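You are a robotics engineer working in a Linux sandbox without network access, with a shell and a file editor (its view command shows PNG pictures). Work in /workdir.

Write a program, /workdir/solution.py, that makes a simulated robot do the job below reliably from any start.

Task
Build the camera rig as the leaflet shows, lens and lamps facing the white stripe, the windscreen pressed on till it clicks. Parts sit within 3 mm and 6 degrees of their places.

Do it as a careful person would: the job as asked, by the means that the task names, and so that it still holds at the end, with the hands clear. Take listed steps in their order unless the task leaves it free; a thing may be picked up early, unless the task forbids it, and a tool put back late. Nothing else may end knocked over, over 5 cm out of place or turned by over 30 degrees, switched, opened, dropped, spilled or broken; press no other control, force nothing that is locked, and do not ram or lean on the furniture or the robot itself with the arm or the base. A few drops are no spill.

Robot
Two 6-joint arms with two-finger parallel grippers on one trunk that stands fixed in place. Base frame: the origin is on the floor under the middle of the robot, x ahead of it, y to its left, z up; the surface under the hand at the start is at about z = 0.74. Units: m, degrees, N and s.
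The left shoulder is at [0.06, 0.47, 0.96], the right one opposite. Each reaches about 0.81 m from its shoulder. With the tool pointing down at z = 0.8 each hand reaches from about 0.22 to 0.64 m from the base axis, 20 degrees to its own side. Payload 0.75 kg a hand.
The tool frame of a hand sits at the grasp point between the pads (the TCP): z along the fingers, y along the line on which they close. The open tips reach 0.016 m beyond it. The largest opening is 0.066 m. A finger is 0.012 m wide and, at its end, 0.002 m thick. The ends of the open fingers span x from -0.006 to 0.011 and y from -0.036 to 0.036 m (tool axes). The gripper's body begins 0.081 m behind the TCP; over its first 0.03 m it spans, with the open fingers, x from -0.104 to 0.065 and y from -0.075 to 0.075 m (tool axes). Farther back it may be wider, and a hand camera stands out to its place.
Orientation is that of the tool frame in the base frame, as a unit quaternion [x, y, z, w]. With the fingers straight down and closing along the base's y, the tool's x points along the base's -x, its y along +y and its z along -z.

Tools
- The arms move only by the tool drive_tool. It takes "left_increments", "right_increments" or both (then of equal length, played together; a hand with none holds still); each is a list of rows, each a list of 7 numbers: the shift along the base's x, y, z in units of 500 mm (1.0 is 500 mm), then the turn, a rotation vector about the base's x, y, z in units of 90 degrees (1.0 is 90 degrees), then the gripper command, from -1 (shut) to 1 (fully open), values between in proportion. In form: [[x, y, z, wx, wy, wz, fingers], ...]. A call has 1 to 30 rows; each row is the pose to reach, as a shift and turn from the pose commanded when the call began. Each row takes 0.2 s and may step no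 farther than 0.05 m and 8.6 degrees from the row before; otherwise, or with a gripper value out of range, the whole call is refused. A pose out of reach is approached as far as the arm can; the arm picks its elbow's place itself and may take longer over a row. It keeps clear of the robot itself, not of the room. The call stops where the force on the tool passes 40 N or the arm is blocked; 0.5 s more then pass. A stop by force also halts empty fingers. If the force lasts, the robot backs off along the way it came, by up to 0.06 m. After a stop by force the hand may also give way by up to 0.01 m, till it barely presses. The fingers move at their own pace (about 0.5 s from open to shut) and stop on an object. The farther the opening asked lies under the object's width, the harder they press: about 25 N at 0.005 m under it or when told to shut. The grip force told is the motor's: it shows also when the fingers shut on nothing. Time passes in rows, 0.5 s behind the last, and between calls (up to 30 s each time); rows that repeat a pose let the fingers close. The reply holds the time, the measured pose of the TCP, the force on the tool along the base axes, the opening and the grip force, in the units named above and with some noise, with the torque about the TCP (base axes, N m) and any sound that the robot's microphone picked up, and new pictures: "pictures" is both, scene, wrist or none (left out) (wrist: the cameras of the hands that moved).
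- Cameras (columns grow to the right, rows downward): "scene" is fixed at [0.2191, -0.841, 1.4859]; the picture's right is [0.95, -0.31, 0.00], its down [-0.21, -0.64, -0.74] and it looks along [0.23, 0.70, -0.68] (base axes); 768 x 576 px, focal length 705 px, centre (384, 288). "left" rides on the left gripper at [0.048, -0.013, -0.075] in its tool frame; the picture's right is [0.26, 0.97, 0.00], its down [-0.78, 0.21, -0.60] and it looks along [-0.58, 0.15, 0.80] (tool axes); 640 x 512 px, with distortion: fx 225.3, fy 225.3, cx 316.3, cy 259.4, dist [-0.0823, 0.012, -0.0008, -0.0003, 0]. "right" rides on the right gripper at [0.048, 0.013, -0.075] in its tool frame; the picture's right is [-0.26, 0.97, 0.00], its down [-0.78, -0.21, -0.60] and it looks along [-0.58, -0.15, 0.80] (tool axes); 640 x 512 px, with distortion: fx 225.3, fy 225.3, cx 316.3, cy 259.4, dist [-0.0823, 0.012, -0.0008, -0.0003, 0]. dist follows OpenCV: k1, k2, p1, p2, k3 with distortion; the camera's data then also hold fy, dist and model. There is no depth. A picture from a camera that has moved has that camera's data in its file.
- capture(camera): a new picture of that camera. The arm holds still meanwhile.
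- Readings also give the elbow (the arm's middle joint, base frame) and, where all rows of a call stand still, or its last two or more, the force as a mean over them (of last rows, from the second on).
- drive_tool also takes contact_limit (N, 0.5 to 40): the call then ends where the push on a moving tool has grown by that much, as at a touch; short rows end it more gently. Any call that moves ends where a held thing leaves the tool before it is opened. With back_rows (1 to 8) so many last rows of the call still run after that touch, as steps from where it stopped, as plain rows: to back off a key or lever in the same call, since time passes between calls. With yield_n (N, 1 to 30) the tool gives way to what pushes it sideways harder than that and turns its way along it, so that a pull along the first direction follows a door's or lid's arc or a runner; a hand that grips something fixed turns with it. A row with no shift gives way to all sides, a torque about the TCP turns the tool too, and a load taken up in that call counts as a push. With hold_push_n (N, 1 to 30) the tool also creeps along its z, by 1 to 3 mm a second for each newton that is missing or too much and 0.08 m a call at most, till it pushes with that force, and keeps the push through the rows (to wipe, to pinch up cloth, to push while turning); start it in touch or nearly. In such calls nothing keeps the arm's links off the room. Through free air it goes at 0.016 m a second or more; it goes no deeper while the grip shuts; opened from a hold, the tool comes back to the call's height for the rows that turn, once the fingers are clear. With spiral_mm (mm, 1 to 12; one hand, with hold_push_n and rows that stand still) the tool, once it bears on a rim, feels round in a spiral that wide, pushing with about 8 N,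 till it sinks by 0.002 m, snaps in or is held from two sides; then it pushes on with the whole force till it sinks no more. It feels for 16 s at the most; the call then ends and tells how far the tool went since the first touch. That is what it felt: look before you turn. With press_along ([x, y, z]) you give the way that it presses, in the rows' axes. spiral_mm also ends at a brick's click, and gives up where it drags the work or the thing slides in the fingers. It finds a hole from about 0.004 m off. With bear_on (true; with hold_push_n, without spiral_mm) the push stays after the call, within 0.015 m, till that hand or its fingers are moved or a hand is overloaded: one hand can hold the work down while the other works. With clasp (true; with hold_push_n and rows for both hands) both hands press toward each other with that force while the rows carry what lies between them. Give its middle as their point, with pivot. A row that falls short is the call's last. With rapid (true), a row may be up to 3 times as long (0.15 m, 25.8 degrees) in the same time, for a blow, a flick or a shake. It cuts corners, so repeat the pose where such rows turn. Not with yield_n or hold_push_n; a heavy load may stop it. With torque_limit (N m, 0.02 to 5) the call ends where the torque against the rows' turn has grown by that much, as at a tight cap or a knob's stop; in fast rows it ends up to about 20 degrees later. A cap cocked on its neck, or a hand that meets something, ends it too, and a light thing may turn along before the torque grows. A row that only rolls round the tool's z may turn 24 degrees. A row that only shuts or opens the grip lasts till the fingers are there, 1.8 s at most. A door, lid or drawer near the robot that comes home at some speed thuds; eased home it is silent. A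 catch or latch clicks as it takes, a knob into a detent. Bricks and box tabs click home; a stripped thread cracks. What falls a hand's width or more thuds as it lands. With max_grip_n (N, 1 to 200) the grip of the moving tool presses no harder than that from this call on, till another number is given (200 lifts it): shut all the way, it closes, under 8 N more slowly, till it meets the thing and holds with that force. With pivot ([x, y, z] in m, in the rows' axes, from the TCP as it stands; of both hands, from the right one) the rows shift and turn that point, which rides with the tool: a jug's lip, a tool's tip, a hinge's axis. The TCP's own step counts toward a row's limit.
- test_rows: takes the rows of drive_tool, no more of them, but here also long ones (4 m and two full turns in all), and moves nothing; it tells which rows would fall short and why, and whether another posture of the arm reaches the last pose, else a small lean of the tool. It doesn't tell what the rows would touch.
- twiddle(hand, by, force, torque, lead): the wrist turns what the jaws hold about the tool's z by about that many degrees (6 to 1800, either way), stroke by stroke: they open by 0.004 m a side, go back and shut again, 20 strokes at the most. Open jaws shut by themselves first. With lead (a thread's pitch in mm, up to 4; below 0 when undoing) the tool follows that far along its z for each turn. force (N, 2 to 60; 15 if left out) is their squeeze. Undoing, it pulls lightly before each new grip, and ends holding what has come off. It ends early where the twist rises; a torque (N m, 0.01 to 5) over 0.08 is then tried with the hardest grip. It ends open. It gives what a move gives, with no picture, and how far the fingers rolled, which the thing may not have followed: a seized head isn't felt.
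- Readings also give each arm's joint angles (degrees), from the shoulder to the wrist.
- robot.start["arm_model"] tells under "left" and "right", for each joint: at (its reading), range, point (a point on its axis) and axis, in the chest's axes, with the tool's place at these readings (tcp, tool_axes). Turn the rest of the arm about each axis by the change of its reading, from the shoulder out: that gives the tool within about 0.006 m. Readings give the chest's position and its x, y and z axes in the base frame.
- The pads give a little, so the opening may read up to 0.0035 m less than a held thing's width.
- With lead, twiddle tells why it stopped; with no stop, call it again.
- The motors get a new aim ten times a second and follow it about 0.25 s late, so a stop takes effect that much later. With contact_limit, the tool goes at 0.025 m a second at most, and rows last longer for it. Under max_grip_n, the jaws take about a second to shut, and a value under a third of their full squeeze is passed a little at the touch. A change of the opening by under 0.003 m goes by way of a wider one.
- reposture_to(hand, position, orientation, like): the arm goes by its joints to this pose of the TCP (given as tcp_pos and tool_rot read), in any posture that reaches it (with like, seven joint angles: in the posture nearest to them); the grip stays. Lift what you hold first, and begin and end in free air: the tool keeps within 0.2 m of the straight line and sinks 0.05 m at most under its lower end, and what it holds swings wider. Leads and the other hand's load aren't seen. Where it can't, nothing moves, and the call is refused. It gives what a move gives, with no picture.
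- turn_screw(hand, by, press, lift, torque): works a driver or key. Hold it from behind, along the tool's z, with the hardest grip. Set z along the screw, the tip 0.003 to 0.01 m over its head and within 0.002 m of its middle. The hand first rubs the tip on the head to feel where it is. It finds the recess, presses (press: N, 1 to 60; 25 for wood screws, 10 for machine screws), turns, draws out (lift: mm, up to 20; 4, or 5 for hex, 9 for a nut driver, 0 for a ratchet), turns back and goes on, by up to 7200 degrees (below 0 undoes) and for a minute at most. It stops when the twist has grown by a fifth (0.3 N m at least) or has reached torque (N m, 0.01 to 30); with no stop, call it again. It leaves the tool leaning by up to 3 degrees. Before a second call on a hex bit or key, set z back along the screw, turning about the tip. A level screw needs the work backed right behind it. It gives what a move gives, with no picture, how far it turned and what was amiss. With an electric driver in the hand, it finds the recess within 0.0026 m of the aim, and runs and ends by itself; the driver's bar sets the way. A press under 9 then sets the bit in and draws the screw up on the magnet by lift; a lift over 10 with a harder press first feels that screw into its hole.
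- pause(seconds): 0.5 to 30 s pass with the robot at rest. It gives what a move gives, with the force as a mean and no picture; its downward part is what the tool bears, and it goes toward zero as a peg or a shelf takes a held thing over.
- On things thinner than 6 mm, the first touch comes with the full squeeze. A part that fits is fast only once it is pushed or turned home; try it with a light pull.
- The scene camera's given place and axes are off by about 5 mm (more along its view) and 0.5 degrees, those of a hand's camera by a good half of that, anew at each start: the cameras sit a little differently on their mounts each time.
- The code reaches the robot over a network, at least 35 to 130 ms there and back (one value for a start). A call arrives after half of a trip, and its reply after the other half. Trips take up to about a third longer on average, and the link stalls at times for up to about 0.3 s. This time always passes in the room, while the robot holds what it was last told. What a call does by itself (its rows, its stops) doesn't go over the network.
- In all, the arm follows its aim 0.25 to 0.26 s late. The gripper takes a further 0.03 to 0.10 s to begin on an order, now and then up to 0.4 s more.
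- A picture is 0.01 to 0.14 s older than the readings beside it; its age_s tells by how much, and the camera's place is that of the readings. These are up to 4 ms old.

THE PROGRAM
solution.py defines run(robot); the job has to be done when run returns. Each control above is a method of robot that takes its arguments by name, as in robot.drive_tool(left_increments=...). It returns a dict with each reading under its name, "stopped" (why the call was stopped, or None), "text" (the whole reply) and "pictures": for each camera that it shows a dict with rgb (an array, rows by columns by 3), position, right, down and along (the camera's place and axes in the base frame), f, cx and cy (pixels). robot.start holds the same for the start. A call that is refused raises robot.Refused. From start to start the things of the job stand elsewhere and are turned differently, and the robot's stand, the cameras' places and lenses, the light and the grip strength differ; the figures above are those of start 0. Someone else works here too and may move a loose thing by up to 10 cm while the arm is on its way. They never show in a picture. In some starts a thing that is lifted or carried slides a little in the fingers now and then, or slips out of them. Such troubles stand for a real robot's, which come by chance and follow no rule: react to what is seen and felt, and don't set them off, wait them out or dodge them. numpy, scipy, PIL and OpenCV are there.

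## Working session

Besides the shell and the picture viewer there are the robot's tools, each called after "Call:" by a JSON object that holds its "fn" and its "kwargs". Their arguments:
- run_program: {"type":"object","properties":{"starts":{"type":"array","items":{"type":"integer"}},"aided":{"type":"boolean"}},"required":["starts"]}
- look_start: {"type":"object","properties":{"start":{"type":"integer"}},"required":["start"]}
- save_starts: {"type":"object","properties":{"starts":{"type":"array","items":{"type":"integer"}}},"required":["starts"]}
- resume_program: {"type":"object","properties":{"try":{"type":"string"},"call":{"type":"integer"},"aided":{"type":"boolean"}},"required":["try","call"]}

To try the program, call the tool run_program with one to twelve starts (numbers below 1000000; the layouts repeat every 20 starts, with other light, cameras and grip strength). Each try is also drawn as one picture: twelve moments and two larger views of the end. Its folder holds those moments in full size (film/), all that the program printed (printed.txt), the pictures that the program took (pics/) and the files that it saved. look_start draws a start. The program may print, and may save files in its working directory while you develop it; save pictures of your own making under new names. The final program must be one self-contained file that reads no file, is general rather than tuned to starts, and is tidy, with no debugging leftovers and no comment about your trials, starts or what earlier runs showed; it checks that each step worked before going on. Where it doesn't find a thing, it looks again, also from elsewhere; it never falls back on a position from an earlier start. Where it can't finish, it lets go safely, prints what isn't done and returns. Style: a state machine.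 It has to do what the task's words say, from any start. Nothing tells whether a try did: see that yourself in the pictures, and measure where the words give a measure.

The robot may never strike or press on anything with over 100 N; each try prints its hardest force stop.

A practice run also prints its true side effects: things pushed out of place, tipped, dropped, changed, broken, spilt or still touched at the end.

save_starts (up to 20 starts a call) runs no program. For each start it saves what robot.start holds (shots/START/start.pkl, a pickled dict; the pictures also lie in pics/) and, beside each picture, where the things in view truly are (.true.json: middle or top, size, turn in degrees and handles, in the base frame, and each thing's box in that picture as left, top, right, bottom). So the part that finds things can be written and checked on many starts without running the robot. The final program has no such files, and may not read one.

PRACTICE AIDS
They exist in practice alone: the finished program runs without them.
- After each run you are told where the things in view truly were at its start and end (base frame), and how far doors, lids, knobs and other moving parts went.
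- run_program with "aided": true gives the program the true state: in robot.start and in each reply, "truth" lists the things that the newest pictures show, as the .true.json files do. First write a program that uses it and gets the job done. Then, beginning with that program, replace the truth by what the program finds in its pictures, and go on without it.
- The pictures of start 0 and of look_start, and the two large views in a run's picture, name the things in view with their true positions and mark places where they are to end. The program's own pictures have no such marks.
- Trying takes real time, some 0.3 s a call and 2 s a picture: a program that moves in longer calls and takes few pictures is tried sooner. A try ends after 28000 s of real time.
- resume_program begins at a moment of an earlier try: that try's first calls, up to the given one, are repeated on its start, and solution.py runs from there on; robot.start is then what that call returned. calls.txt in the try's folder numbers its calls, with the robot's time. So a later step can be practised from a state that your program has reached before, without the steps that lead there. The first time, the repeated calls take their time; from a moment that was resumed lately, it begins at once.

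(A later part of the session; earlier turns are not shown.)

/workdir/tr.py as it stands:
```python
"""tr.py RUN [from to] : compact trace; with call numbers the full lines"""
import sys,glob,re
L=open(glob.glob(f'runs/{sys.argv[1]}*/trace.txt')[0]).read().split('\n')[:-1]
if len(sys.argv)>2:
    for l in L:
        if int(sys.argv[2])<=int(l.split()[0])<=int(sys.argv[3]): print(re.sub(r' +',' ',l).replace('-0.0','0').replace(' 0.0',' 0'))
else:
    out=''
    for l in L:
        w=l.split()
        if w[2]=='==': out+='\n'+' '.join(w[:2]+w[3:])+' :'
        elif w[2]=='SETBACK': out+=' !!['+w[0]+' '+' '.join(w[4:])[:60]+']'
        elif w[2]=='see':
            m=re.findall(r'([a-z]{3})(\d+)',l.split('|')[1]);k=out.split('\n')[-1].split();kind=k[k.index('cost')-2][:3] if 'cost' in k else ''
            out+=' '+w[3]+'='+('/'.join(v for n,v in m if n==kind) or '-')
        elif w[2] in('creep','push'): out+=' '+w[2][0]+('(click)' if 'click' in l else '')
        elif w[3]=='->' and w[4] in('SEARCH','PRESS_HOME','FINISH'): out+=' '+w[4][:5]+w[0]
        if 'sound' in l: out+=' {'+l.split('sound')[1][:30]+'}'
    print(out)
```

```bash
cd /workdir && cat src/i_job.py
```

```text
# ---------------------------------------------------------------- the job

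# Poses of the left hand for the first look round (x, y, z, heading, tilt); the right hand mirrors them.
PARKED = (0.30, 0.50, 1.05, 0, 10)
LOOK_ROUND = (PARKED, (0.48, 0.30, 0.95, 25, -30), (0.37, 0.18, 0.94, -20, -17), (0.41, 0.26, 0.96, -22, 17),
              (0.56, 0.20, 0.95, -7, 33))
SEARCH_POINTS = np.array([(x, y, TABLE_Z) for y in (0.0, 0.22, -0.22, 0.44, -0.44) for x in (0.33, 0.6)])
BESIDE = np.array([[0, 0], [0, 0], [0, 1.2], [0, -1.2], [1.2, 0], [-1.2, 0]]) * MM     # aims of the tries at a mouth
MOST_SETBACKS = 15      # for one step
MOST_STUMBLES = 3       # for one grasp


class State(enum.Enum):
    SURVEY = enum.auto()
    CHOOSE = enum.auto()
    SEARCH = enum.auto()
    APPROACH = enum.auto()
    GRASP = enum.auto()
    CARRY = enum.auto()
    SET_DOWN = enum.auto()
    INSERT = enum.auto()
    PRESS_HOME = enum.auto()
    CHECK = enum.auto()
    INSPECT = enum.auto()
    RECOVER = enum.auto()
    FINISH = enum.auto()
    DONE = enum.auto()


def least_gap(shape, place, seat):
    """The twist from a seat to a place in the seat's axes, less the turn that leaves the shape alike; and that turn."""
    local, period = inv(seat) @ place, 2 * np.pi / shape.symmetry if shape.symmetry else 1e-9
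    alike = pose(rot_z(period * np.round(np.arctan2(local[1, 0] - local[0, 1], local[0, 0] + local[1, 1]) / period)))
    return gap(local @ inv(alike), np.eye(4)), alike


def squared(shape, T):
    """A part's pose in the tool's axes once the pads have turned it square."""
    closing = T[1, :3] * (np.abs(T[1, :3]) == np.abs(T[1, :3]).max() if shape.symmetry else [1, 1, 0])
    axis, pads = T[:3, :3] @ unit(closing), pose(p=PAD)
    return pads @ pose(turn(unit(np.cross(axis, [0, 1, 0])) * np.arccos(min(axis[1], 1)))) @ inv(pads) @ T


class Job:
    """The state machine: each state is the method of its name and gives the next state."""

    def __init__(self, robot):
        self.robot, self.world = robot, World(robot.start)
        self.belief, self.planner, self.driver = self.world.belief, Planner(self.world), Driver(robot, self.world)
        self.lenient = Planner(self.world, margin=-0.5 * MM, grace=3 * MM)
        self.built, self.setbacks = {}, collections.Counter()
        self.name = "left"                      # the hand at work
        self.step = self.part = self.way = None
        self.origin = self.first_hold = None    # where the part in the hand was taken up, and how it sat then
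        self.held_width = self.held_share = 0   # its width, and the share of its edges that the last picture met
        self.only_moving = False                # whether that part goes to a stop whatever its grasp
        self.stumbles = 0                       # setbacks since it was taken up
        self.views, self.lost_at, self.unchecked, self.doubted = [], None, [], set()
        self.clicked = self.inspected = False

    def run(self):
        """A setback, a refused call or a fit that breaks down leads to recovery."""
        state = State.SURVEY
        while state is not State.DONE:
            try:
                state = getattr(self, state.name.lower())()
            except (Setback, self.robot.Refused, ValueError) as setback:
                print(f"{self.step.name if self.step else 'look round'}: {setback}")
                state = State.DONE if state is State.FINISH else State.RECOVER

    # ---- what is at hand

    @property
    def hand(self):
        return self.world.hands[self.name]

    @property
    def holding(self):
        return self.part is not None and self.part.parent is self.hand

    @property
    def host(self):
        return self.built[self.step.host]

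    @property
    def seat(self):
        return self.host.place() @ self.step.seat

    @property
    def slipped_out(self):
        return self.world.openings[self.name] < max(self.held_width - 4 * MM, 0.6 * self.held_width)

    @property
    def held_square(self):
        return norm(gap(squared(self.part.shape, self.part.T), self.part.T)[3:]) < 7 * DEG

    @property
    def next_step(self):
        return next((step for step in STEPS if step.name not in self.built), None)

    @property
    def can_go_on(self):
        return self.next_step is None or not self.world.lacking("base", "leaflet") and self.loose(self.next_step.kind)

    def loose(self, kind=None):
        return [body for body in self.world.bodies if body.kind in GRIPS and kind in (None, body.kind)
                and body not in self.built.values()]

    # ---- looking

    def see(self, reply, doubtful=(), calibrate=False):
        """Takes in the picture of the hand at work."""
        view = self.world.view(self.name, reply["pictures"][self.name], calibrate)
        self.world.observe(view, doubtful)
        return view

    def see_scene(self):
        self.keep(self.world.view("scene", self.robot.capture(camera="scene")["pictures"]["scene"]))
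        self.world.observe(self.views[-1])

    def look_at(self, point):
        """Looks at a point from a side that the kept views don't show. Gives the view, or None if no hand can."""
        lookout = self.planner.lookout(point, [view.camera.place()[:3, 3] for view in self.views])
        if lookout is None:
            return None
        self.driver.arms[lookout[0]].opening = FULL_OPENING
        self.keep(self.see(self.travel(*lookout, look=True)))
        return self.views[-1]

    def absent(self, body):
        """Whether looks from two more sides bear out that a thing isn't where it should be."""
        in_sight = False
        self.doubted.discard(body)
        for view in filter(None, (self.look_at(body.middle()) for _ in range(2))):
            if view.confirms(body):
                return False
            in_sight |= body in view.shares
        self.world.missed.discard(body)
        return in_sight

    def scan(self, point):
        """Looks at a point once more, and adds the missing things that the last views show."""
        self.look_at(point)
        if len(self.views) < 2:
            return
        known, views = set(self.world.bodies), registered(self.views[-3:])
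        find_in_racks(self.world, views)
        if not self.world.lacking("base"):
            self.find_in_seats(views)
            for kind in self.world.lacking(*GRIPS):
                mouths = [(self.built[step.host].place() @ step.seat, step.depth * MM) for step in STEPS
                          if step.kind == kind and step.host in self.built and step.name not in self.built]
                find_fallen(self.world, views, kind, point, mouths)
        take_stock(self.world, self.views[-3:])
        self.unchecked += [part for part in self.loose() if part not in known]

    def find_in_seats(self, views):
        hosts = dict(self.built, base=self.world.of_kind("base")[0])
        for step in STEPS:
            if step.name not in hosts and step.host in hosts and self.world.lacking(step.kind):
                part = adopt(self.world, views, step.kind, step.seat, spread(1.0, 1.5), hosts[step.host], SURE_FIT)
                hosts.update({step.name: part} if part else {})

    def keep(self, view):
        """Keeps a view for later, with the camera's place as it is now."""
        if view.camera.parent is not None:
            view.camera = self.belief.snapshot(view.camera)
        self.views.append(view)
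        if self.step and len(self.views) > 3:
            self.views[-4].maps.clear()

    def forget_views(self):
        for view in self.views:
            if view.camera not in self.world.cameras.values():
                self.belief.remove(view.camera)
        self.views = []

    def lose(self, body, view=None):
        """Gives up a thing's place; a picture that should have shown it may show where it is now."""
        middle = body.middle()
        self.setbacks[self.step] += 1
        self.world.remove(body)
        beneath = relief(self.world, grid_around(middle, 0.04, GRID_STEP)).max()
        self.lost_at = np.r_[middle[:2], min(beneath, middle[2])]
        self.built = {name: part for name, part in self.built.items() if part in self.world.bodies}
        self.part = None
        if view:
            self.keep(view)
        return State.SEARCH

    # ---- moving

    def posted(self, name, x, y, z, heading, tilt):
        chain = self.world.hands[name].chain
        return chain.inverse(pose(aimed(-chain.sign * heading * DEG, tilt * DEG), (x, -chain.sign * y, z)))

    def travel(self, name, goal, look=False):
        """Takes an arm to the joint readings, clear of all things; the other arm is parked first."""
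        for other in HANDS:
            if other != name:
                self.park(other)
        self.name = name
        return self.follow_route(name, goal, look)

    def follow_route(self, name, goal, look=False):
        path = self.planner.route(name, goal, self.driver.arms[name].opening or self.world.openings[name],
                                  self.part if self.holding else None)
        if path is None:
            raise Setback("no clear way")
        return self.driver.travel({name: path}, look)

    def park(self, name):
        goal = self.posted(name, *PARKED)
        if np.abs(self.world.hands[name].q - goal).max() > 5 * DEG:
            self.follow_route(name, goal)

    def reading(self, name, tool):
        return self.driver.arms[name].readings([tool])[0]

    def back_off(self, look=False):
        return self.driver.glide(self.name, [backed(self.hand.place(), STANDOFF)], look, 20 * MM)

    # ---- the part in the hand

    def push(self, force, look=False):
        """Pushes the part down with a force; with none, relaxes the arm."""
        return self.driver.push(self.name, -force * UP, self.part.T[:3, 3], look)

    def lower(self, distance, stride):
        """Lowers the part for as long as it follows, with a light push where it sticks. Tells whether it got so far."""
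        def height():
            return self.part.place()[2, 3]

        goal = height() - distance
        while height() > goal:
            before, way = height(), min(stride, height() - goal + 2 * MM)
            self.driver.slide(self.name, [shifted(self.hand.place(), -way * UP)])
            if height() > max(goal, before - max(way / 2, 1 * MM)):
                self.push(3)
            if height() > before - 1 * MM:
                break
        return height() <= goal

    def let_go(self):
        """Relaxes the arm, opens the fingers, draws them back and looks at the part."""
        part = self.part
        self.push(0)
        self.belief.attach(part, self.host if self.way.seats else None)
        self.belief.loosen(part, spread(1.0, 2.0))
        if self.way.seats:
            miss, alike = least_gap(part.shape, part.place(), self.seat)
            drop = max(miss[2], 0) / 2
            doubt = spread(1.0, 1.0, 1.5 + drop / MM, 2.0, 2.0, 2.0)
            self.belief.reset(part, shifted(self.step.seat, drop * UP) @ alike, doubt)
            self.allow_for_play()
        self.driver.grip(self.name, self.world.openings[self.name] + LET_GO_BY + 2 * MM)
        return self.see(self.back_off(look=True), doubtful=[part])

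    def put_down(self):
        """Lowers the part onto whatever is under it, and lets go."""
        self.way.seats = False
        with contextlib.suppress(Setback):
            self.lower(self.part.middle()[2] - TABLE_Z, 10 * MM)
        self.let_go()

    def allow_for_play(self):
        """The parts under the seat may have rocked in their pockets."""
        body = self.host
        while body.parent is not None:
            self.belief.loosen(body, spread(0.2, 0.2, 0.05, 0.7, 0.7, 0.7))
            body = body.parent

    def see_held(self, reply, as_planned=True):
        """Takes in a picture with the part in the hand, where it may have slid between the pads."""
        if self.slipped_out:
            raise Setback("the part has slipped out")
        part, before = self.part, self.part.T
        self.belief.loosen(part, spread(1.5, 0.2, 1.5, 0.5, 3.0, 0.5))
        view = self.see(reply)
        if view.shares.get(part, 0) < max(self.held_share - 0.06, SURE_FIT):
            T = slid_to(self.world, view, part, [before, self.first_hold])
            if T is not None:
                self.belief.reset(part, T, spread(2.0, 0.6, 2.0, 1.0, 3.0, 1.0))
                self.world.track(view, part)
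        if not view.confirms(part):
            raise Setback("can't see how the part sits in the hand")
        self.held_share = view.shares[part]
        if self.held_square:
            self.belief.pin(part, squared(part.shape, part.T), spread(99, 99, 99, 0.5, 99, 0.5))
        if (np.abs(gap(part.T, before)) < spread(1.0, 1.5)).all():
            self.belief.pin(part, before, spread(0.5, 0.7))
        if as_planned and (np.abs(gap(part.T, inv(self.way.tool))) > spread(5.0, 7.0)).any():
            raise Setback("the part has slid in the fingers")

    def take_back(self):
        """Turns the part's way round, to where it was taken up; its grasp and its seat are in doubt from now on."""
        if self.way.seats:
            self.world.botched.append((self.part.kind, self.way.tool, self.way.width))
            self.doubted.add(self.host)
        self.way, self.only_moving = dataclasses.replace(self.way, target=self.origin, seats=False), True

    def aim(self, height, beside=(0, 0)):
        """The tool's pose that has the part's foot a height over its seat."""
        alike = least_gap(self.part.shape, self.part.place(), self.seat)[1]
        return self.seat @ pose(p=(*beside, height)) @ alike @ inv(self.part.T)

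    def miss(self):
        """How the part lies against its seat."""
        return least_gap(self.part.shape, self.part.place(), self.seat)[0]

    def creep_to(self, height, beside=(0, 0), look=False, slack=1.2):
        sigma = spread(0.3, 0.3, slack, 0.7, 0.7, 0.6 if self.part.shape.symmetry else 5.0)
        return self.driver.creep(self.name, self.aim(height, beside), self.part.T[:3, 3], -UP, sigma, look)

    def accept(self, part):
        """Counts the step as done if the part sits in its seat."""
        miss, alike = least_gap(part.shape, part.place(), self.seat)
        if (np.abs(miss) > spread(3.0, 3.0, 3.5, 6, 6, 6)).any() or part.kind == "windscreen" and not self.clicked:
            return False
        self.belief.attach(part, self.host)
        part.T = part.T @ inv(alike)
        self.belief.pin(part, self.step.seat, spread(0.4, 0.4, 0.4, 0.6, 0.6, 1.2))
        self.built[self.step.name] = part
        return True

    # ---- states

    def survey(self):
        """Looks round with both hands and finds the things."""
        reply = self.robot.start
        for number, post in enumerate((None,) + LOOK_ROUND):
            if post:
                reply = self.driver.travel({name: [self.posted(name, *post)] for name in HANDS}, look=True)
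            for name in HANDS:
                view = self.world.view(name, reply["pictures"][name], calibrate=number < 3)
                self.keep(view)
                if self.world.lacking("base"):
                    find_base(self.world, view)
                self.world.observe(view)
            if post is PARKED:
                self.see_scene()
        take_stock(self.world, self.views)
        self.forget_views()
        self.world.missed.clear()
        self.unchecked = self.loose()
        return State.CHOOSE

    def choose(self):
        """Clears up doubts about the things, then picks the next step, its part and the way to take it."""
        self.part, self.step = None, self.next_step
        if self.setbacks[self.step] > MOST_SETBACKS:
            return State.FINISH
        for body in self.world.bodies:
            if body in self.world.missed | self.doubted and self.absent(body):
                return self.lose(body)
        if self.step is None:
            return State.FINISH if self.inspected else State.INSPECT
        if self.lost_at is not None or not self.can_go_on:
            return State.SEARCH
        self.forget_views()
        self.built["base"], = self.world.of_kind("base")
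        parts = self.loose(self.step.kind)
        if any(map(self.accept, parts)):
            return State.CHOOSE
        self.only_moving = True
        while self.unchecked:
            self.part = self.unchecked.pop()
            self.way = self.part in self.loose() and self.planner.rescue(self.part, self.built["base"])
            if self.way:
                return State.APPROACH
        self.only_moving = False
        parts = [part for part in parts if overlaps(part.shape, self.seat, [part])] or parts
        ways = {part: self.planner.pick(part, self.seat, self.step) or self.lenient.pick(part, self.seat, self.step)
                or self.planner.shift(part) or self.lenient.shift(part) for part in parts}
        self.way = cheapest(ways.values())
        if self.way is None:
            self.lose(parts[0])
            raise Setback("no way to take the part")
        self.part = next(part for part, way in ways.items() if way is self.way)
        return State.APPROACH

    def search(self):
        """Looks for what is missing: around where it was, then all over."""
        points = SEARCH_POINTS
        if self.lost_at is not None:
            below = np.r_[self.lost_at[:2], TABLE_Z]
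            points = [self.lost_at, self.lost_at, below, below, *points[np.argsort(norm(points - below))]]
        self.lost_at = None
        for point in points:
            if self.world.lacking("base", "leaflet", *GRIPS):
                self.scan(point)
        if not self.can_go_on:
            self.forget_views()
            self.setbacks[self.step] += MOST_SETBACKS // 3
            raise Setback("the part isn't to be seen")
        return State.CHOOSE

    def approach(self):
        """Brings the open fingers round the part, with a look from afar and one from close by."""
        part, way = self.part, self.way
        self.driver.arms[way.hand].opening = min(way.width + OPEN_BY, FULL_OPENING)
        reply = self.travel(way.hand, self.reading(way.hand, backed(part.place() @ way.tool, STANDOFF)), look=True)
        self.belief.loosen(part, spread(2.0, 2.0, 0.3, 0.3, 0.3, 3.0))
        view = self.see(reply, doubtful=[part], calibrate=True)
        other_way = turned_over(self.world, view, part)
        if other_way is not None:
            self.belief.attach(part, None)
            self.belief.reset(part, other_way, spread(1.5, 1.5))
            self.world.track(view, part)
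            raise Setback("the part lies the other way round")
        if not view.confirms(part):
            return self.lose(part, view)
        if self.world.missed and not self.setbacks[self.step]:
            raise Setback("something nearby may have moved")
        tool = part.place() @ way.tool
        view = self.see(self.driver.glide(way.hand, [backed(tool, STANDOFF - 8 * MM), backed(tool, 12 * MM)], True))
        if not view.confirms(part):
            return self.lose(part, self.see(self.back_off(look=True)))
        for _ in range(3):
            tool = part.place() @ way.tool
            self.driver.creep(way.hand, tool, PAD, tool[:3, 2], spread(0.5, 0.5, 0.8, 1.0, 1.0, 1.0))
            if (np.abs(gap(inv(tool) @ self.hand.place(), np.eye(4))) < spread(1.8, 1.2, 1.8, 2.0, 3.0, 2.0)).all():
                break
        return State.GRASP

    def grasp(self):
        """Shuts the fingers, checks the width, lifts the part and looks at how it sits."""
        part, self.origin, self.stumbles = self.part, self.part.place(), 0
        self.driver.grip(self.name, 0)
        self.held_width = self.world.openings[self.name]
        narrowest = min(grip[1] for grip in GRIPS[part.kind]) * MM
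        if not max(narrowest - 4.5 * MM, narrowest / 4) < self.held_width < self.way.width + 3 * MM:
            self.belief.loosen(part, spread(3.0, 3.0, 0.5, 1.0, 1.0, 8.0))
            self.driver.grip(self.name, self.way.width + OPEN_BY)
            raise Setback("the fingers missed the part")
        self.belief.attach(part, self.hand)
        self.first_hold, self.held_share, T = part.T, 1.0, squared(part.shape, part.T)
        centred = shifted(T, [0, -apply(T @ self.way.tool, PAD)[1], 0])
        self.belief.reset(part, centred, spread(1.0, 0.7, 1.0, 0.7, 1.5, 0.7))
        self.see_held(self.driver.glide(self.name, [shifted(self.hand.place(), LIFT * UP)], look=True), False)
        return State.CARRY

    def carry(self):
        """Plans anew for the grasp as it is, and carries the part over its seat or its stop."""
        part = self.part
        self.way.tool, self.held_share = inv(part.T), 1.0
        if not self.only_moving:
            grasp = {self.name: Grasps(self.way.tool[None], np.array([self.held_width]), np.zeros(1))}
            way = (self.lenient.onward if self.held_square else self.lenient.stop)(part, grasp, self.seat, self.step)
            self.setbacks[self.step] += way is None or way.seats < self.way.seats
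            if way is None and self.way.seats:
                self.take_back()
            self.way = way or self.way
        tool = shifted(self.way.target, (HOVER + self.way.seats * self.step.depth * MM) * UP) @ self.way.tool
        reply = self.travel(self.name, self.reading(self.name, tool), look=True)
        if self.way.seats:
            self.allow_for_play()
        self.see_held(reply)
        if self.way.seats and self.host in self.world.missed:
            self.take_back()
            raise Setback("the seat isn't where it was")
        return State.INSERT if self.way.seats else State.SET_DOWN

    def set_down(self):
        """Leaves the part on the table."""
        part = self.part
        self.setbacks[self.step] += 1
        self.driver.slide(self.name, [shifted(self.way.target, h * UP) @ inv(part.T) for h in (12 * MM, -2 * MM)])
        self.push(1.5)
        view = self.let_go()
        if not view.confirms(part):
            return self.lose(part, view)
        if (np.abs(gap(resting(part, TABLE_Z), part.place())) < spread(5.0, 6.0)).all():
            self.belief.pin(part, resting(part, TABLE_Z), RESTING * [100, 100, 2, 2, 2, 100])
        return State.CHOOSE

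    def insert(self):
        """Lines the part up over the mouth by sight and lets it in; from the rim it looks and tries again."""
        depth = self.step.depth * MM
        inside = max(depth - 6 * MM, depth / 2)
        self.driver.heard_click = False
        self.see_held(self.driver.glide(self.name, [self.aim(depth + 10 * MM)], look=True, pace=10 * MM))
        self.see_held(self.creep_to(depth + 5 * MM, look=True))
        for beside in BESIDE * (1 + self.setbacks[self.step] % 3 / 2):
            for height in (3.5, 3.0, 2.5):
                miss = self.miss() - np.r_[beside, np.zeros(4)]
                if norm(miss[:2]) < 0.8 * MM and norm(miss[3:]) < 2.5 * DEG and miss[2] < depth + 7 * MM:
                    break
                self.creep_to(min(miss[2], depth + height * MM), beside)
            self.creep_to(inside - 1.5 * MM, beside, slack=0.8)
            if self.miss()[2] > inside:
                self.push(3)
            if self.miss()[2] < depth - 2 * MM and self.lower(self.miss()[2] - inside, 5 * MM):
                return State.PRESS_HOME
            self.allow_for_play()
            self.see_held(self.push(0, look=True))
            if self.miss()[2] < inside:
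                return State.PRESS_HOME
            self.see_held(self.driver.glide(self.name, [self.aim(depth + 5 * MM)], look=True))
        raise Setback("the part won't go in")

    def press_home(self):
        """Slides the part down to its seat; the windscreen is pressed on till it clicks."""
        self.lower(self.miss()[2] - 2 * MM, 14 * MM)
        if self.step.kind != "windscreen":
            if self.miss()[2] > 4 * MM:
                self.push(7)
            return State.CHECK
        for force in (7, 12, 17, 22):
            if not self.driver.heard_click and self.miss()[2] > -4 * MM:
                self.push(force)
        self.clicked = self.driver.heard_click
        if not self.clicked:
            self.stumbles += MOST_STUMBLES
            raise Setback("no click")
        return State.CHECK

    def check(self):
        """Lets go and makes sure by sight, from more sides where one leaves doubt, that the part sits in its place."""
        part, view = self.part, self.let_go()
        self.keep(view)
        if view.shares.get(part, 0) < SURE_FIT and self.absent(part):
            return self.lose(part)
        for _ in range(2):
            if self.accept(part):
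                return State.CHOOSE
            self.belief.loosen(part, spread(1.0, 1.0, 3.0, 2.0, 2.0, 2.0))
            self.look_at(part.middle())
        self.belief.attach(part, None)
        if not self.accept(part):
            raise Setback("the part isn't in its place")
        return State.CHOOSE

    def inspect(self):
        """Looks at the whole rig once more, with the hands out of the way."""
        for name in HANDS:
            self.park(name)
        self.see_scene()
        self.inspected = True
        return State.CHOOSE

    def recover(self):
        """Gets the hand clear after a setback, and goes on unless there were too many."""
        self.setbacks[self.step] += 1
        if self.holding and self.slipped_out:
            self.lose(self.part)
            self.driver.grip(self.name, FULL_OPENING)
        if self.setbacks[self.step] > MOST_SETBACKS + 2:
            return State.FINISH
        self.stumbles += 1
        if self.holding and self.stumbles > 2 * MOST_STUMBLES + 1:
            self.put_down()
        if self.holding:
            over_seat = self.way.seats and norm(self.miss()[:2]) < 10 * MM
            sunk = max(self.step.depth * MM - self.miss()[2], 0) if over_seat else 0
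            self.push(0)
            with contextlib.suppress(Setback):
                self.driver.glide(self.name, [shifted(self.hand.place(), (HOVER + sunk) * UP)])
            if self.stumbles > MOST_STUMBLES or self.setbacks[self.step] > MOST_SETBACKS:
                self.take_back()
            return State.RECOVER if self.slipped_out else State.CARRY
        if self.planner.arm_clearance(self.name, self.hand.place()[None], self.hand.q[None], FULL_OPENING) < AMPLE:
            with contextlib.suppress(Setback):
                self.back_off()
        return State.CHOOSE

    def finish(self):
        """Tells what isn't done, puts down what is held and draws the hands clear."""
        undone = [step.name for step in STEPS if step.name not in self.built]
        print("Not done: " + ", ".join(undone) if undone else "The rig is built.")
        if self.holding:
            self.put_down()
        for name in HANDS:
            with contextlib.suppress(Setback):
                self.park(name)
        return State.DONE


def run(robot):
    Job(robot).run()
```

```bash
cd /workdir && cat runs/020_start161/printed.txt | cut -c1-200; python tr.py 020_start161 | wc -l; python tr.py 020_start161 | grep -n -i -E "filter|battery" | cut -c1-160 | head -60
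```

```text
right battery: the part has slid in the fingers
right filter: the part has slid in the fingers
right filter: the part has slid in the fingers
right filter: the part isn't in its place
right filter: the part has slid in the fingers
right filter: out of reach
right filter: the part isn't to be seen
right pole: the part has slipped out
right pole: stopped in row 2 (left hand): the force on the tool passed
right pole: stopped in row 3 (left hand): the force on the tool passed
right pole: stopped in row 2 (left hand): the force on the tool passed
right lamp: the part lies the other way round
right lamp: no way to take the part
right lamp: no way to take the part
right lamp: no way to take the part
right lamp: no way to take the part
right battery: no way to take the part
right battery: no way to take the part
right battery: no way to take the part
right battery: no way to take the part
right battery: no way to take the part
right battery: no way to take the part
right battery: no way to take the part
right battery: no way to take the part
Not done: right battery, right filter
clock 1666 calls 570 real 2900 cpu 548 mem 292 {'remote': 1, 'camera': 1, 'right pole': 10, 'right lamp': 11, 'right battery': 17, 'right filter': 14}
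31
8:115 269 camera battery battery left cost 3.0 seats lean 40>40 w 15 : l34=89 l35=88 c c l36=86 l37=80 l38=81 c l39=78 c c c PRESS128 p l40=83
16:277 604 left battery battery right cost 1.3 seats lean 10>10 w 33 : r53=93 r54=88 c r55=85 r56=82 r57=81 c r58=81 c c PRESS288 p r59=94
17:293 642 right battery battery left cost 1.8 seats lean 20>20 w 33 : l62=95 l63=92 c l64=93 l65=84 !![301 the part has slid in the fingers] p l66=86 l67=87 c 
18:312 685 left filter filter right cost 1.9 seats lean 19>20 w 30 : r60=80 r61=81 c r62=89 r63=85 r64=81 c r65=81 c c c c PRESS325 p r66=84
19:331 733 right filter filter left cost 3.0 seats lean 18>20 w 30 : l70=90 l71=77 c l72=70 l73=70 l74=64 c l75=76 !![341 the part has slid in the fingers] p l7
20:371 822 right filter filter left cost 7.2 seats lean 22>20 w 30 : l83=76 l84=98 c c c l85=42 l86=45 !![380 the part has slid in the fingers] p l87=49 p p !![
```

```bash
cd /workdir && export OMP_NUM_THREADS=1 OPENBLAS_NUM_THREADS=1; (timeout 900 python rp.py 020_start161 > /tmp/rp161.log 2>&1 &); cat src/e_world.py; cat devhooks.py; cat tr.py
```

```text
# ---------------------------------------------------------------- the room, kept up to date from pictures

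HOLDING_FINGERS = 1     # how far a view sees, in cm, where its own hand's fingers hold something


def tool_reading(reply, hand):
    return pose(Rotation.from_quat(reply[hand + "_tool_rot"]).as_matrix(), reply[hand + "_tcp_pos"])


def joint_reading(reply, hand, chain):
    """The joint angles, sharpened by the finer reading of the tool's place."""
    q = np.delete(reply[hand + "_joint angles"], 2) * DEG
    weights = 1 / spread(0.1, 0.1)
    J, miss = chain.jacobian(q) * weights[:, None], gap(tool_reading(reply, hand), chain.forward(q)) * weights
    return q + np.linalg.solve(J.T @ J + np.eye(6) / (0.06 * DEG) ** 2, J.T @ miss)


def camera_pose(picture):
    axes = np.array([picture["right"], picture["down"], picture["along"]]).T
    return pose(Rotation.from_matrix(axes).as_matrix(), picture["position"])


class World:
    """The hands, the cameras and the things, as far as they are known."""

    def __init__(self, start):
        self.belief, self.bodies, self.rng = Belief(), [], np.random.default_rng(0)
        self.hands, self.openings, self.missed = {}, {}, set()
        self.botched = []       # kind, tool and width of each grasp in which a part couldn't be seated
        self.cameras = {"scene": self.belief.add(Frame(camera_pose(start["pictures"]["scene"])), spread(7, 0.6))}
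        for name, sign in zip(HANDS, (-1, 1)):
            chain = Chain(np.add(start["chest position"], start["arm_model"][name]["point"][1]), sign)
            hand = self.hands[name] = self.belief.add(Hand(chain, joint_reading(start, name, chain)), Hand.SIGMA)
            mount = inv(chain.forward(hand.q)) @ camera_pose(start["pictures"][name])
            self.cameras[name] = self.belief.add(Frame(mount, hand), spread(2.5, 0.35))
        self.read(start)

    def read(self, reply):
        for name, hand in self.hands.items():
            self.belief.move_hand(hand, joint_reading(reply, name, hand.chain))
            self.openings[name] = reply[name + "_width"]

    def add(self, kind, T, sigma, parent=None):
        self.bodies.append(self.belief.add(Body(kind, T, parent), sigma))
        return self.bodies[-1]

    def remove(self, body):
        """Forgets a thing and all that stands on it."""
        for other in [other for other in self.bodies if other is body or other.rides_on(body)]:
            self.bodies.remove(other)
            self.belief.remove(other)
            self.missed.discard(other)

    def lacking(self, *kinds):
        """How many things of these kinds, or of all, have no known place."""
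        counts = {kind: STOCK[kind] - len(self.of_kind(kind)) for kind in kinds or STOCK}
        return {kind: count for kind, count in counts.items() if count > 0}

    def of_kind(self, kind):
        return [body for body in self.bodies if body.kind == kind]

    def view(self, name, picture, calibrate=False):
        """The picture of a camera, with the robot's own parts marked."""
        view = View(picture, self.cameras[name])
        if calibrate and name in HANDS:
            self.sight_fingers(view, name)
        to_camera = inv(view.camera.place())
        cube = box_corners(np.array([[-0.8] * 3, [0.8] * 3]))
        for other, hand in self.hands.items():
            tool, holding = to_camera @ hand.place(), any(body.parent is hand for body in self.bodies)
            for hull in FINGER_HULLS:
                for finger in on_fingers(hull, self.openings[other]):
                    view.cover(apply(tool, finger), 4, holding * HOLDING_FINGERS / 100 if other == name else None)
            elbow, wrist = hand.chain.frames(hand.q)[:2]
            links = [(hand.chain.shoulder - 0.15 * UP, hand.chain.shoulder, 0.1), (hand.chain.shoulder, elbow, 0.06)]
            if other == name:
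                view.sight[int(0.92 * view.size[1]):] = 0
            else:
                links.append((elbow, wrist, 0.05))
                for sphere in HAND_SPHERES:
                    view.cover(apply(tool, sphere[:3] + cube * (sphere[3] + 8 * MM)), 2)
            for a, b, radius in links:
                view.cover(apply(to_camera, np.r_[a + cube * radius, b + cube * radius]), 2)
        return view

    def sight_fingers(self, view, name):
        """Learns from the fingers' edges how the camera sits on its hand."""
        edges = on_fingers(FINGER_EDGES * MM, self.openings[name]).reshape(-1, 2, 3)
        along = edges[:, 1] - edges[:, 0]
        points = (edges[:, None, 0] + along[:, None] * np.linspace(0.15, 0.85, 12)[:, None]).reshape(-1, 3)
        T = inv(view.camera.T)
        points, along = apply(T, points), np.repeat(unit(along), 12, 0) @ T[:3, :3].T
        self.align(view, self.hands[name], Outline(points, along, np.full(len(points), 0.2), points.mean(0)),
                   spread(0.6, 0.8), 0.6)
        view.maps.clear()

    def hidden(self, eye, points, but=()):
        """Whether other things stand between the eye and the points."""
        hidden, middle = np.zeros(len(points), bool), points.mean(0)
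        sight, size = middle - eye, norm(points - middle).max()
        for body in self.bodies:
            offset = body.middle() - eye
            nearest = np.clip(offset @ sight / (sight @ sight), 0, 1)
            if body not in but and norm(offset - sight * nearest) < body.shape.radius + size * nearest:
                T = inv(body.place())
                hidden |= body.shape.hides(apply(T, eye), apply(T, points))
        return hidden

    def in_sight(self, view, points, but=()):
        """Whether the view shows points of a thing; a thing in the hand also shows in front of the fingers."""
        camera = view.camera.place()
        local = apply(inv(camera), points)
        shown = view.sees(local)
        for name, hand in self.hands.items():
            if view.camera.parent is hand and any(body.parent is hand for body in but):
                line = apply(view.camera.T, np.r_[np.zeros((1, 3)), local])
                lines = line * BOTH_FINGERS[:, None] - [0, self.openings[name] / 2, 0]
                shown |= view.sight[view.cells(view.project(local))] == HOLDING_FINGERS
                shown &= ~np.any([FINGER.hides(line[0], line[1:], 0) for line in lines], 0)
        if shown.any():
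            shown[shown] = ~self.hidden(camera[:3, 3], points[shown], but)
        return shown

    def outline(self, view, shape, place, but=()):
        """The edges of a shape at a place that the view should show, or None if they are too few."""
        T = inv(view.camera.place()) @ place
        corners = apply(T, np.r_[shape.edges[:, 0], shape.ridges[:, 0], shape.spots])
        if not view.sight[view.cells(view.project(corners))].any() and norm(T[:3, 3]) > 2 * shape.radius:
            return None
        points, along, weights = shape.edge_samples(inv(T)[:3, 3], 3.5 / view.f)
        keep = self.in_sight(view, apply(place, points), but)
        if keep.sum() < 12:
            return None
        points = apply(T, points[keep])
        return Outline(points, along[keep] @ T[:3, :3].T, weights[keep], points.mean(0))

    def trial(self, view, shape, place, sigma, but=(), about=None):
        """The share of a shape's edges met at its best place near a given one, and that place. Nothing is taken in.

        How far it may lie off is given about its middle in the camera's axes, or about another pose.
        """
        outline = self.outline(view, shape, place, but)
        if outline is None:
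            return 0.0, place
        centre = view.camera.place() @ pose(p=outline.pivot)
        about = np.eye(4) if about is None else inv(centre) @ about
        root = lever(about[:3, :3], about[:3, 3]) * sigma
        twist, _, _, share = outline.fit(view, root @ root.T, outline.search(view, root @ root.T, self.rng), 3)
        return share, centre @ nudge(np.eye(4), twist) @ inv(centre) @ place

    def align(self, view, frame, outline, floor=np.zeros(6), needed=GOOD_FIT, expected=None):
        """Fits an outline that rides on the frame and, if enough of it is met, takes that in. Gives the share met."""
        centre = pose(p=outline.pivot)
        anchor = inv(frame.place()) @ view.camera.place() @ centre
        error = outline.model_error(view) + np.diag(floor ** 2)
        covariance = self.belief.covariance(frame, view.camera, (frame.place() @ anchor)[:3, 3]) + error
        near = covariance if expected is None else np.diag(expected ** 2)
        doubt = outline.doubt(view, near)
        twist = outline.search(view, near, self.rng) if doubt > 1.3 else np.zeros(6)
        twist, information, pull, share = outline.fit(view, covariance, twist, np.clip(2 * doubt, 2, 3))
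        if share >= needed:
            def linearise():
                place = frame.place() @ anchor
                return (gap(nudge(centre, twist), inv(view.camera.place()) @ place),
                        self.belief.relative(frame, view.camera, place[:3, 3]))

            cap = np.linalg.inv(np.eye(6) + information @ error)
            self.belief.update(linearise, cap @ information, cap @ pull)
        return share

    def track(self, view, body, expected=None):
        """The share of the body's edges that the view confirms, or None if it isn't in sight."""
        outline = self.outline(view, body.shape, body.place(), [body])
        if outline is not None:
            view.shares[body] = self.align(view, body, outline, expected=expected)
            if view.confirms(body):
                self.missed.discard(body)
            elif view.shares[body] < NO_FIT and len(outline.points) >= 40 and body.kind != "leaflet":
                self.missed.add(body)
        return view.shares.get(body)

    def observe(self, view, doubtful=()):
        """Takes in a picture: all things as one if the camera's place is unsure, then each by itself."""
        bodies = [body for body in self.bodies if not view.confirms(body)]
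        outlines = {body: self.outline(view, body.shape, body.place(), [body]) for body in bodies}
        seen = sorted((body for body in bodies if outlines[body]), key=lambda body: -len(outlines[body].points))
        still = [body for body in seen if body not in doubtful and not body.rides_on(view.camera.parent)]
        if len(still) > 1 and len(bodies) == len(self.bodies):
            points, along, weights = (np.concatenate([getattr(outlines[body], field) for body in still])
                                      for field in ("points", "along", "weights"))
            everything = Outline(points, along, weights, points.mean(0))
            middle = apply(view.camera.place(), everything.pivot)
            if everything.doubt(view, self.belief.covariance(still[0], view.camera, middle)) > 1.3:
                self.align(view, still[0], everything, spread(1.0, 0.4), 0.38)
        for body in still + [body for body in seen if body not in still]:
            self.track(view, body)
import pickle, time, traceback
U = np.repeat([1e3, 1 / DEG], 3)
class Logged:
    def __init__(self, robot):
        self._r = robot; self.Refused = robot.Refused; self.start = robot.start; self.log = []; self.count = {}; self._t = time.time()
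        self.n = 0; self.clock = 0
        self._add('start', {}, robot.start)
    def _add(self, name, kw, r):
        d = dict(r); d['pictures'] = {}
        for c, p in (r.get('pictures') or {}).items():
            d['pictures'][c] = {k: v for k, v in p.items() if k != 'rgb'}
            d['pictures'][c]['n'] = self.count[c] = self.count.get(c, -1) + 1
            p['n'] = self.count[c]
        self.clock = r.get('clock', self.clock)
        self.log.append(dict(call=name, kw=kw, reply=d, t=time.time() - self._t))
    def __getattr__(self, name):
        def f(**kw):
            self.n += 1
            try: r = getattr(self._r, name)(**kw)
            except self.Refused as e:
                self.log.append(dict(call=name, kw=kw, refused=str(e))); raise
            self._add(name, kw, r); return r
        return f
def f1(v): return ' '.join('%.1f' % x for x in v)
STOP_AFTER = None; MAX_CLOCK = 1500; TRACE = []
def hook(job, robot):
    def note(*a): TRACE.append('%d %.0f ' % (robot.n, robot.clock) + ' '.join(map(str, a)))
    for st in State:
        n = st.name.lower()
        if hasattr(job, n):
            def wrapped(f=getattr(job, n), n=n):
                if robot.clock > MAX_CLOCK or STOP_AFTER in job.built and n == 'choose': return State.DONE
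                try: r = f()
                except Setback as e: note('SETBACK', n, e); raise
                if n == 'choose' and job.part: note('==', job.step.name, job.part.kind, job.way.hand, 'cost %.1f' % job.way.cost, 'seats' if job.way.seats else 'stop', 'lean %.0f>%.0f' % tuple(np.arccos(-(T @ job.way.tool)[2, 2]) / DEG for T in (job.part.place(), job.way.target)), 'w %.0f' % (job.way.width * 1e3))
                else: note(n, '->', r.name)
                return r
            setattr(job, n, wrapped)
    def status():
        if job.part is None or job.part not in job.world.bodies or not job.way: return ''
        if job.holding and job.way.seats and norm(job.miss()[:3]) < .1: return 'miss ' + f1(job.miss() * U)
        if job.holding: return 'inhand ' + f1(gap(job.part.T, inv(job.way.tool)) * U)
        if job.step and job.part.parent is job.built.get(job.step.host, 0): return 'seat ' + f1(job.miss() * U)
        return 'tool ' + f1(gap(inv(job.part.place() @ job.way.tool) @ job.hand.place(), np.eye(4)) * U)
    play = job.driver.play
    def played(commands, look=False, **kw):
        import sys
        try: r = play(commands, look, **kw)
        finally: robot.log[-1]['lead'] = {n: (a.lead.copy(), a.play.copy()) for n, a in job.driver.arms.items()}
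        snd = ['sound ' + r['heard']] if r.get('heard') else []
        note(' ', sys._getframe(2 if DROP else 1).f_code.co_name, max(map(len, commands.values())), status(), '| F', f1(r[job.name + '_ft_force']), 'w %.1f' % (r[job.name + '_width'] * 1e3), *snd)
        return r
    job.driver.play = played
    see = job.see
    def seen(reply, *a, **kw):
        v = see(reply, *a, **kw)
        note('    see', job.name[0] + str(reply['pictures'][job.name].get('n')), status(), '|', ' '.join('%s%d' % (b.kind[:3], 100 * s) for b, s in v.shares.items() if b is job.part or s < .4 or job.step and b is job.built.get(job.step.host)))
        if ON_SEE: ON_SEE(job, v, robot)
        return v
    job.see = seen
    if DROP: dropper(job, robot, note)
def dropper(job, robot, note):
    import sys
    rng = np.random.default_rng(int(abs(robot.start['left_tcp_pos'][0]) * 1e4 + abs(robot.start['pictures']['scene']['position'][0]) * 1e6))
    todo = [s.name for s in STEPS if (rng.random() < DROP if isinstance(DROP, float) else s.name in DROP or s.kind in DROP)] * TIMES
    play = job.driver.play
    def played(commands, look=False, **kw):
        callers = [sys._getframe(i).f_code.co_name for i in range(1, 6)]
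        if job.holding and job.step.name in todo and 'carry' in callers and list(commands) == [job.name]:
            todo.remove(job.step.name); arm = job.driver.arms[job.name]; path = commands[job.name]
            k = int(rng.integers(1, min(len(path), 24) + 1)); path = path[np.arange(k + 6).clip(0, min(k, len(path) - 1))]
            rows = arm.rows(path)
            for r in rows[k - 1:k + 2]: r[6] = min(2 * (job.held_width + .008) / FULL_OPENING - 1, 1)
            reply = robot.drive_tool(pictures='none', **{job.name + '_increments': rows}); job.world.read(reply)
            arm.lead, arm.play = np.zeros((2, 6)); note('DROP', job.part.kind, f1(job.part.middle() * 1e3), reply.get('heard'))
            raise Setback('DROP')
        return play(commands, look, **kw)
    job.driver.play = played
    finish = job.finish; skipped = {s.name for s in STEPS if ONLY and s.kind not in ONLY}
    Job.next_step = property(lambda self: next((s for s in STEPS if s.name not in self.built and s.name not in skipped), None))
    def finished():
        if job.step is None or job.holding: return finish()
        gone = {job.step.name}
        for s in STEPS:
            if s.name in gone or s.host in gone: gone.add(s.name); skipped.add(s.name)
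        STOCK[job.step.kind] -= bool(job.world.lacking(job.step.kind))
        note('SETBACK', 'x', 'GIVEN UP', *gone); print('GIVEN UP', job.step.name)
        return State.CHOOSE
    job.finish = finished
ON_SEE = None; DROP = None; TIMES = 1; ONLY = None
def run(robot):
    robot = Logged(robot)
    job = Job(robot); hook(job, robot)
    try: job.run()
    except Exception: print(traceback.format_exc()[-900:])
    finally:
        print('clock %.0f calls %d real %.0f cpu %.0f mem %d' % (robot.clock, robot.n, time.time() - robot._t, time.process_time(), __import__('resource').getrusage(0).ru_maxrss // 1024), dict((k.name if k else k, v) for k, v in job.setbacks.items() if v))
        pickle.dump(robot.log, open('log.pkl', 'wb')); open('trace.txt', 'w').write('\n'.join(TRACE) + '\n')
    return job
_print = print
def print(*a):
    if not str(a[0]).endswith('DROP'): _print(*(str(x)[:900 if 'Traceback' in str(x) else 200 if str(x)[0] == '{' else 70] for x in a))
"""tr.py RUN [from to] : compact trace; with call numbers the full lines"""
import sys,glob,re
L=open(glob.glob(f'runs/{sys.argv[1]}*/trace.txt')[0]).read().split('\n')[:-1]
if len(sys.argv)>2:
    for l in L:
        if int(sys.argv[2])<=int(l.split()[0])<=int(sys.argv[3]): print(re.sub(r' +',' ',l).replace('-0.0','0').replace(' 0.0',' 0'))
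else:
    out=''
    for l in L:
        w=l.split()
        if w[2]=='==': out+='\n'+' '.join(w[:2]+w[3:])+' :'
        elif w[2]=='SETBACK': out+=' !!['+w[0]+' '+' '.join(w[4:])[:60]+']'
        elif w[2]=='see':
            m=re.findall(r'([a-z]{3})(\d+)',l.split('|')[1]);k=out.split('\n')[-1].split();kind=k[k.index('cost')-2][:3] if 'cost' in k else ''
            out+=' '+w[3]+'='+('/'.join(v for n,v in m if n==kind) or '-')
        elif w[2] in('creep','push'): out+=' '+w[2][0]+('(click)' if 'click' in l else '')
        elif w[3]=='->' and w[4] in('SEARCH','PRESS_HOME','FINISH'): out+=' '+w[4][:5]+w[0]
        if 'sound' in l: out+=' {'+l.split('sound')[1][:30]+'}'
    print(out)
```

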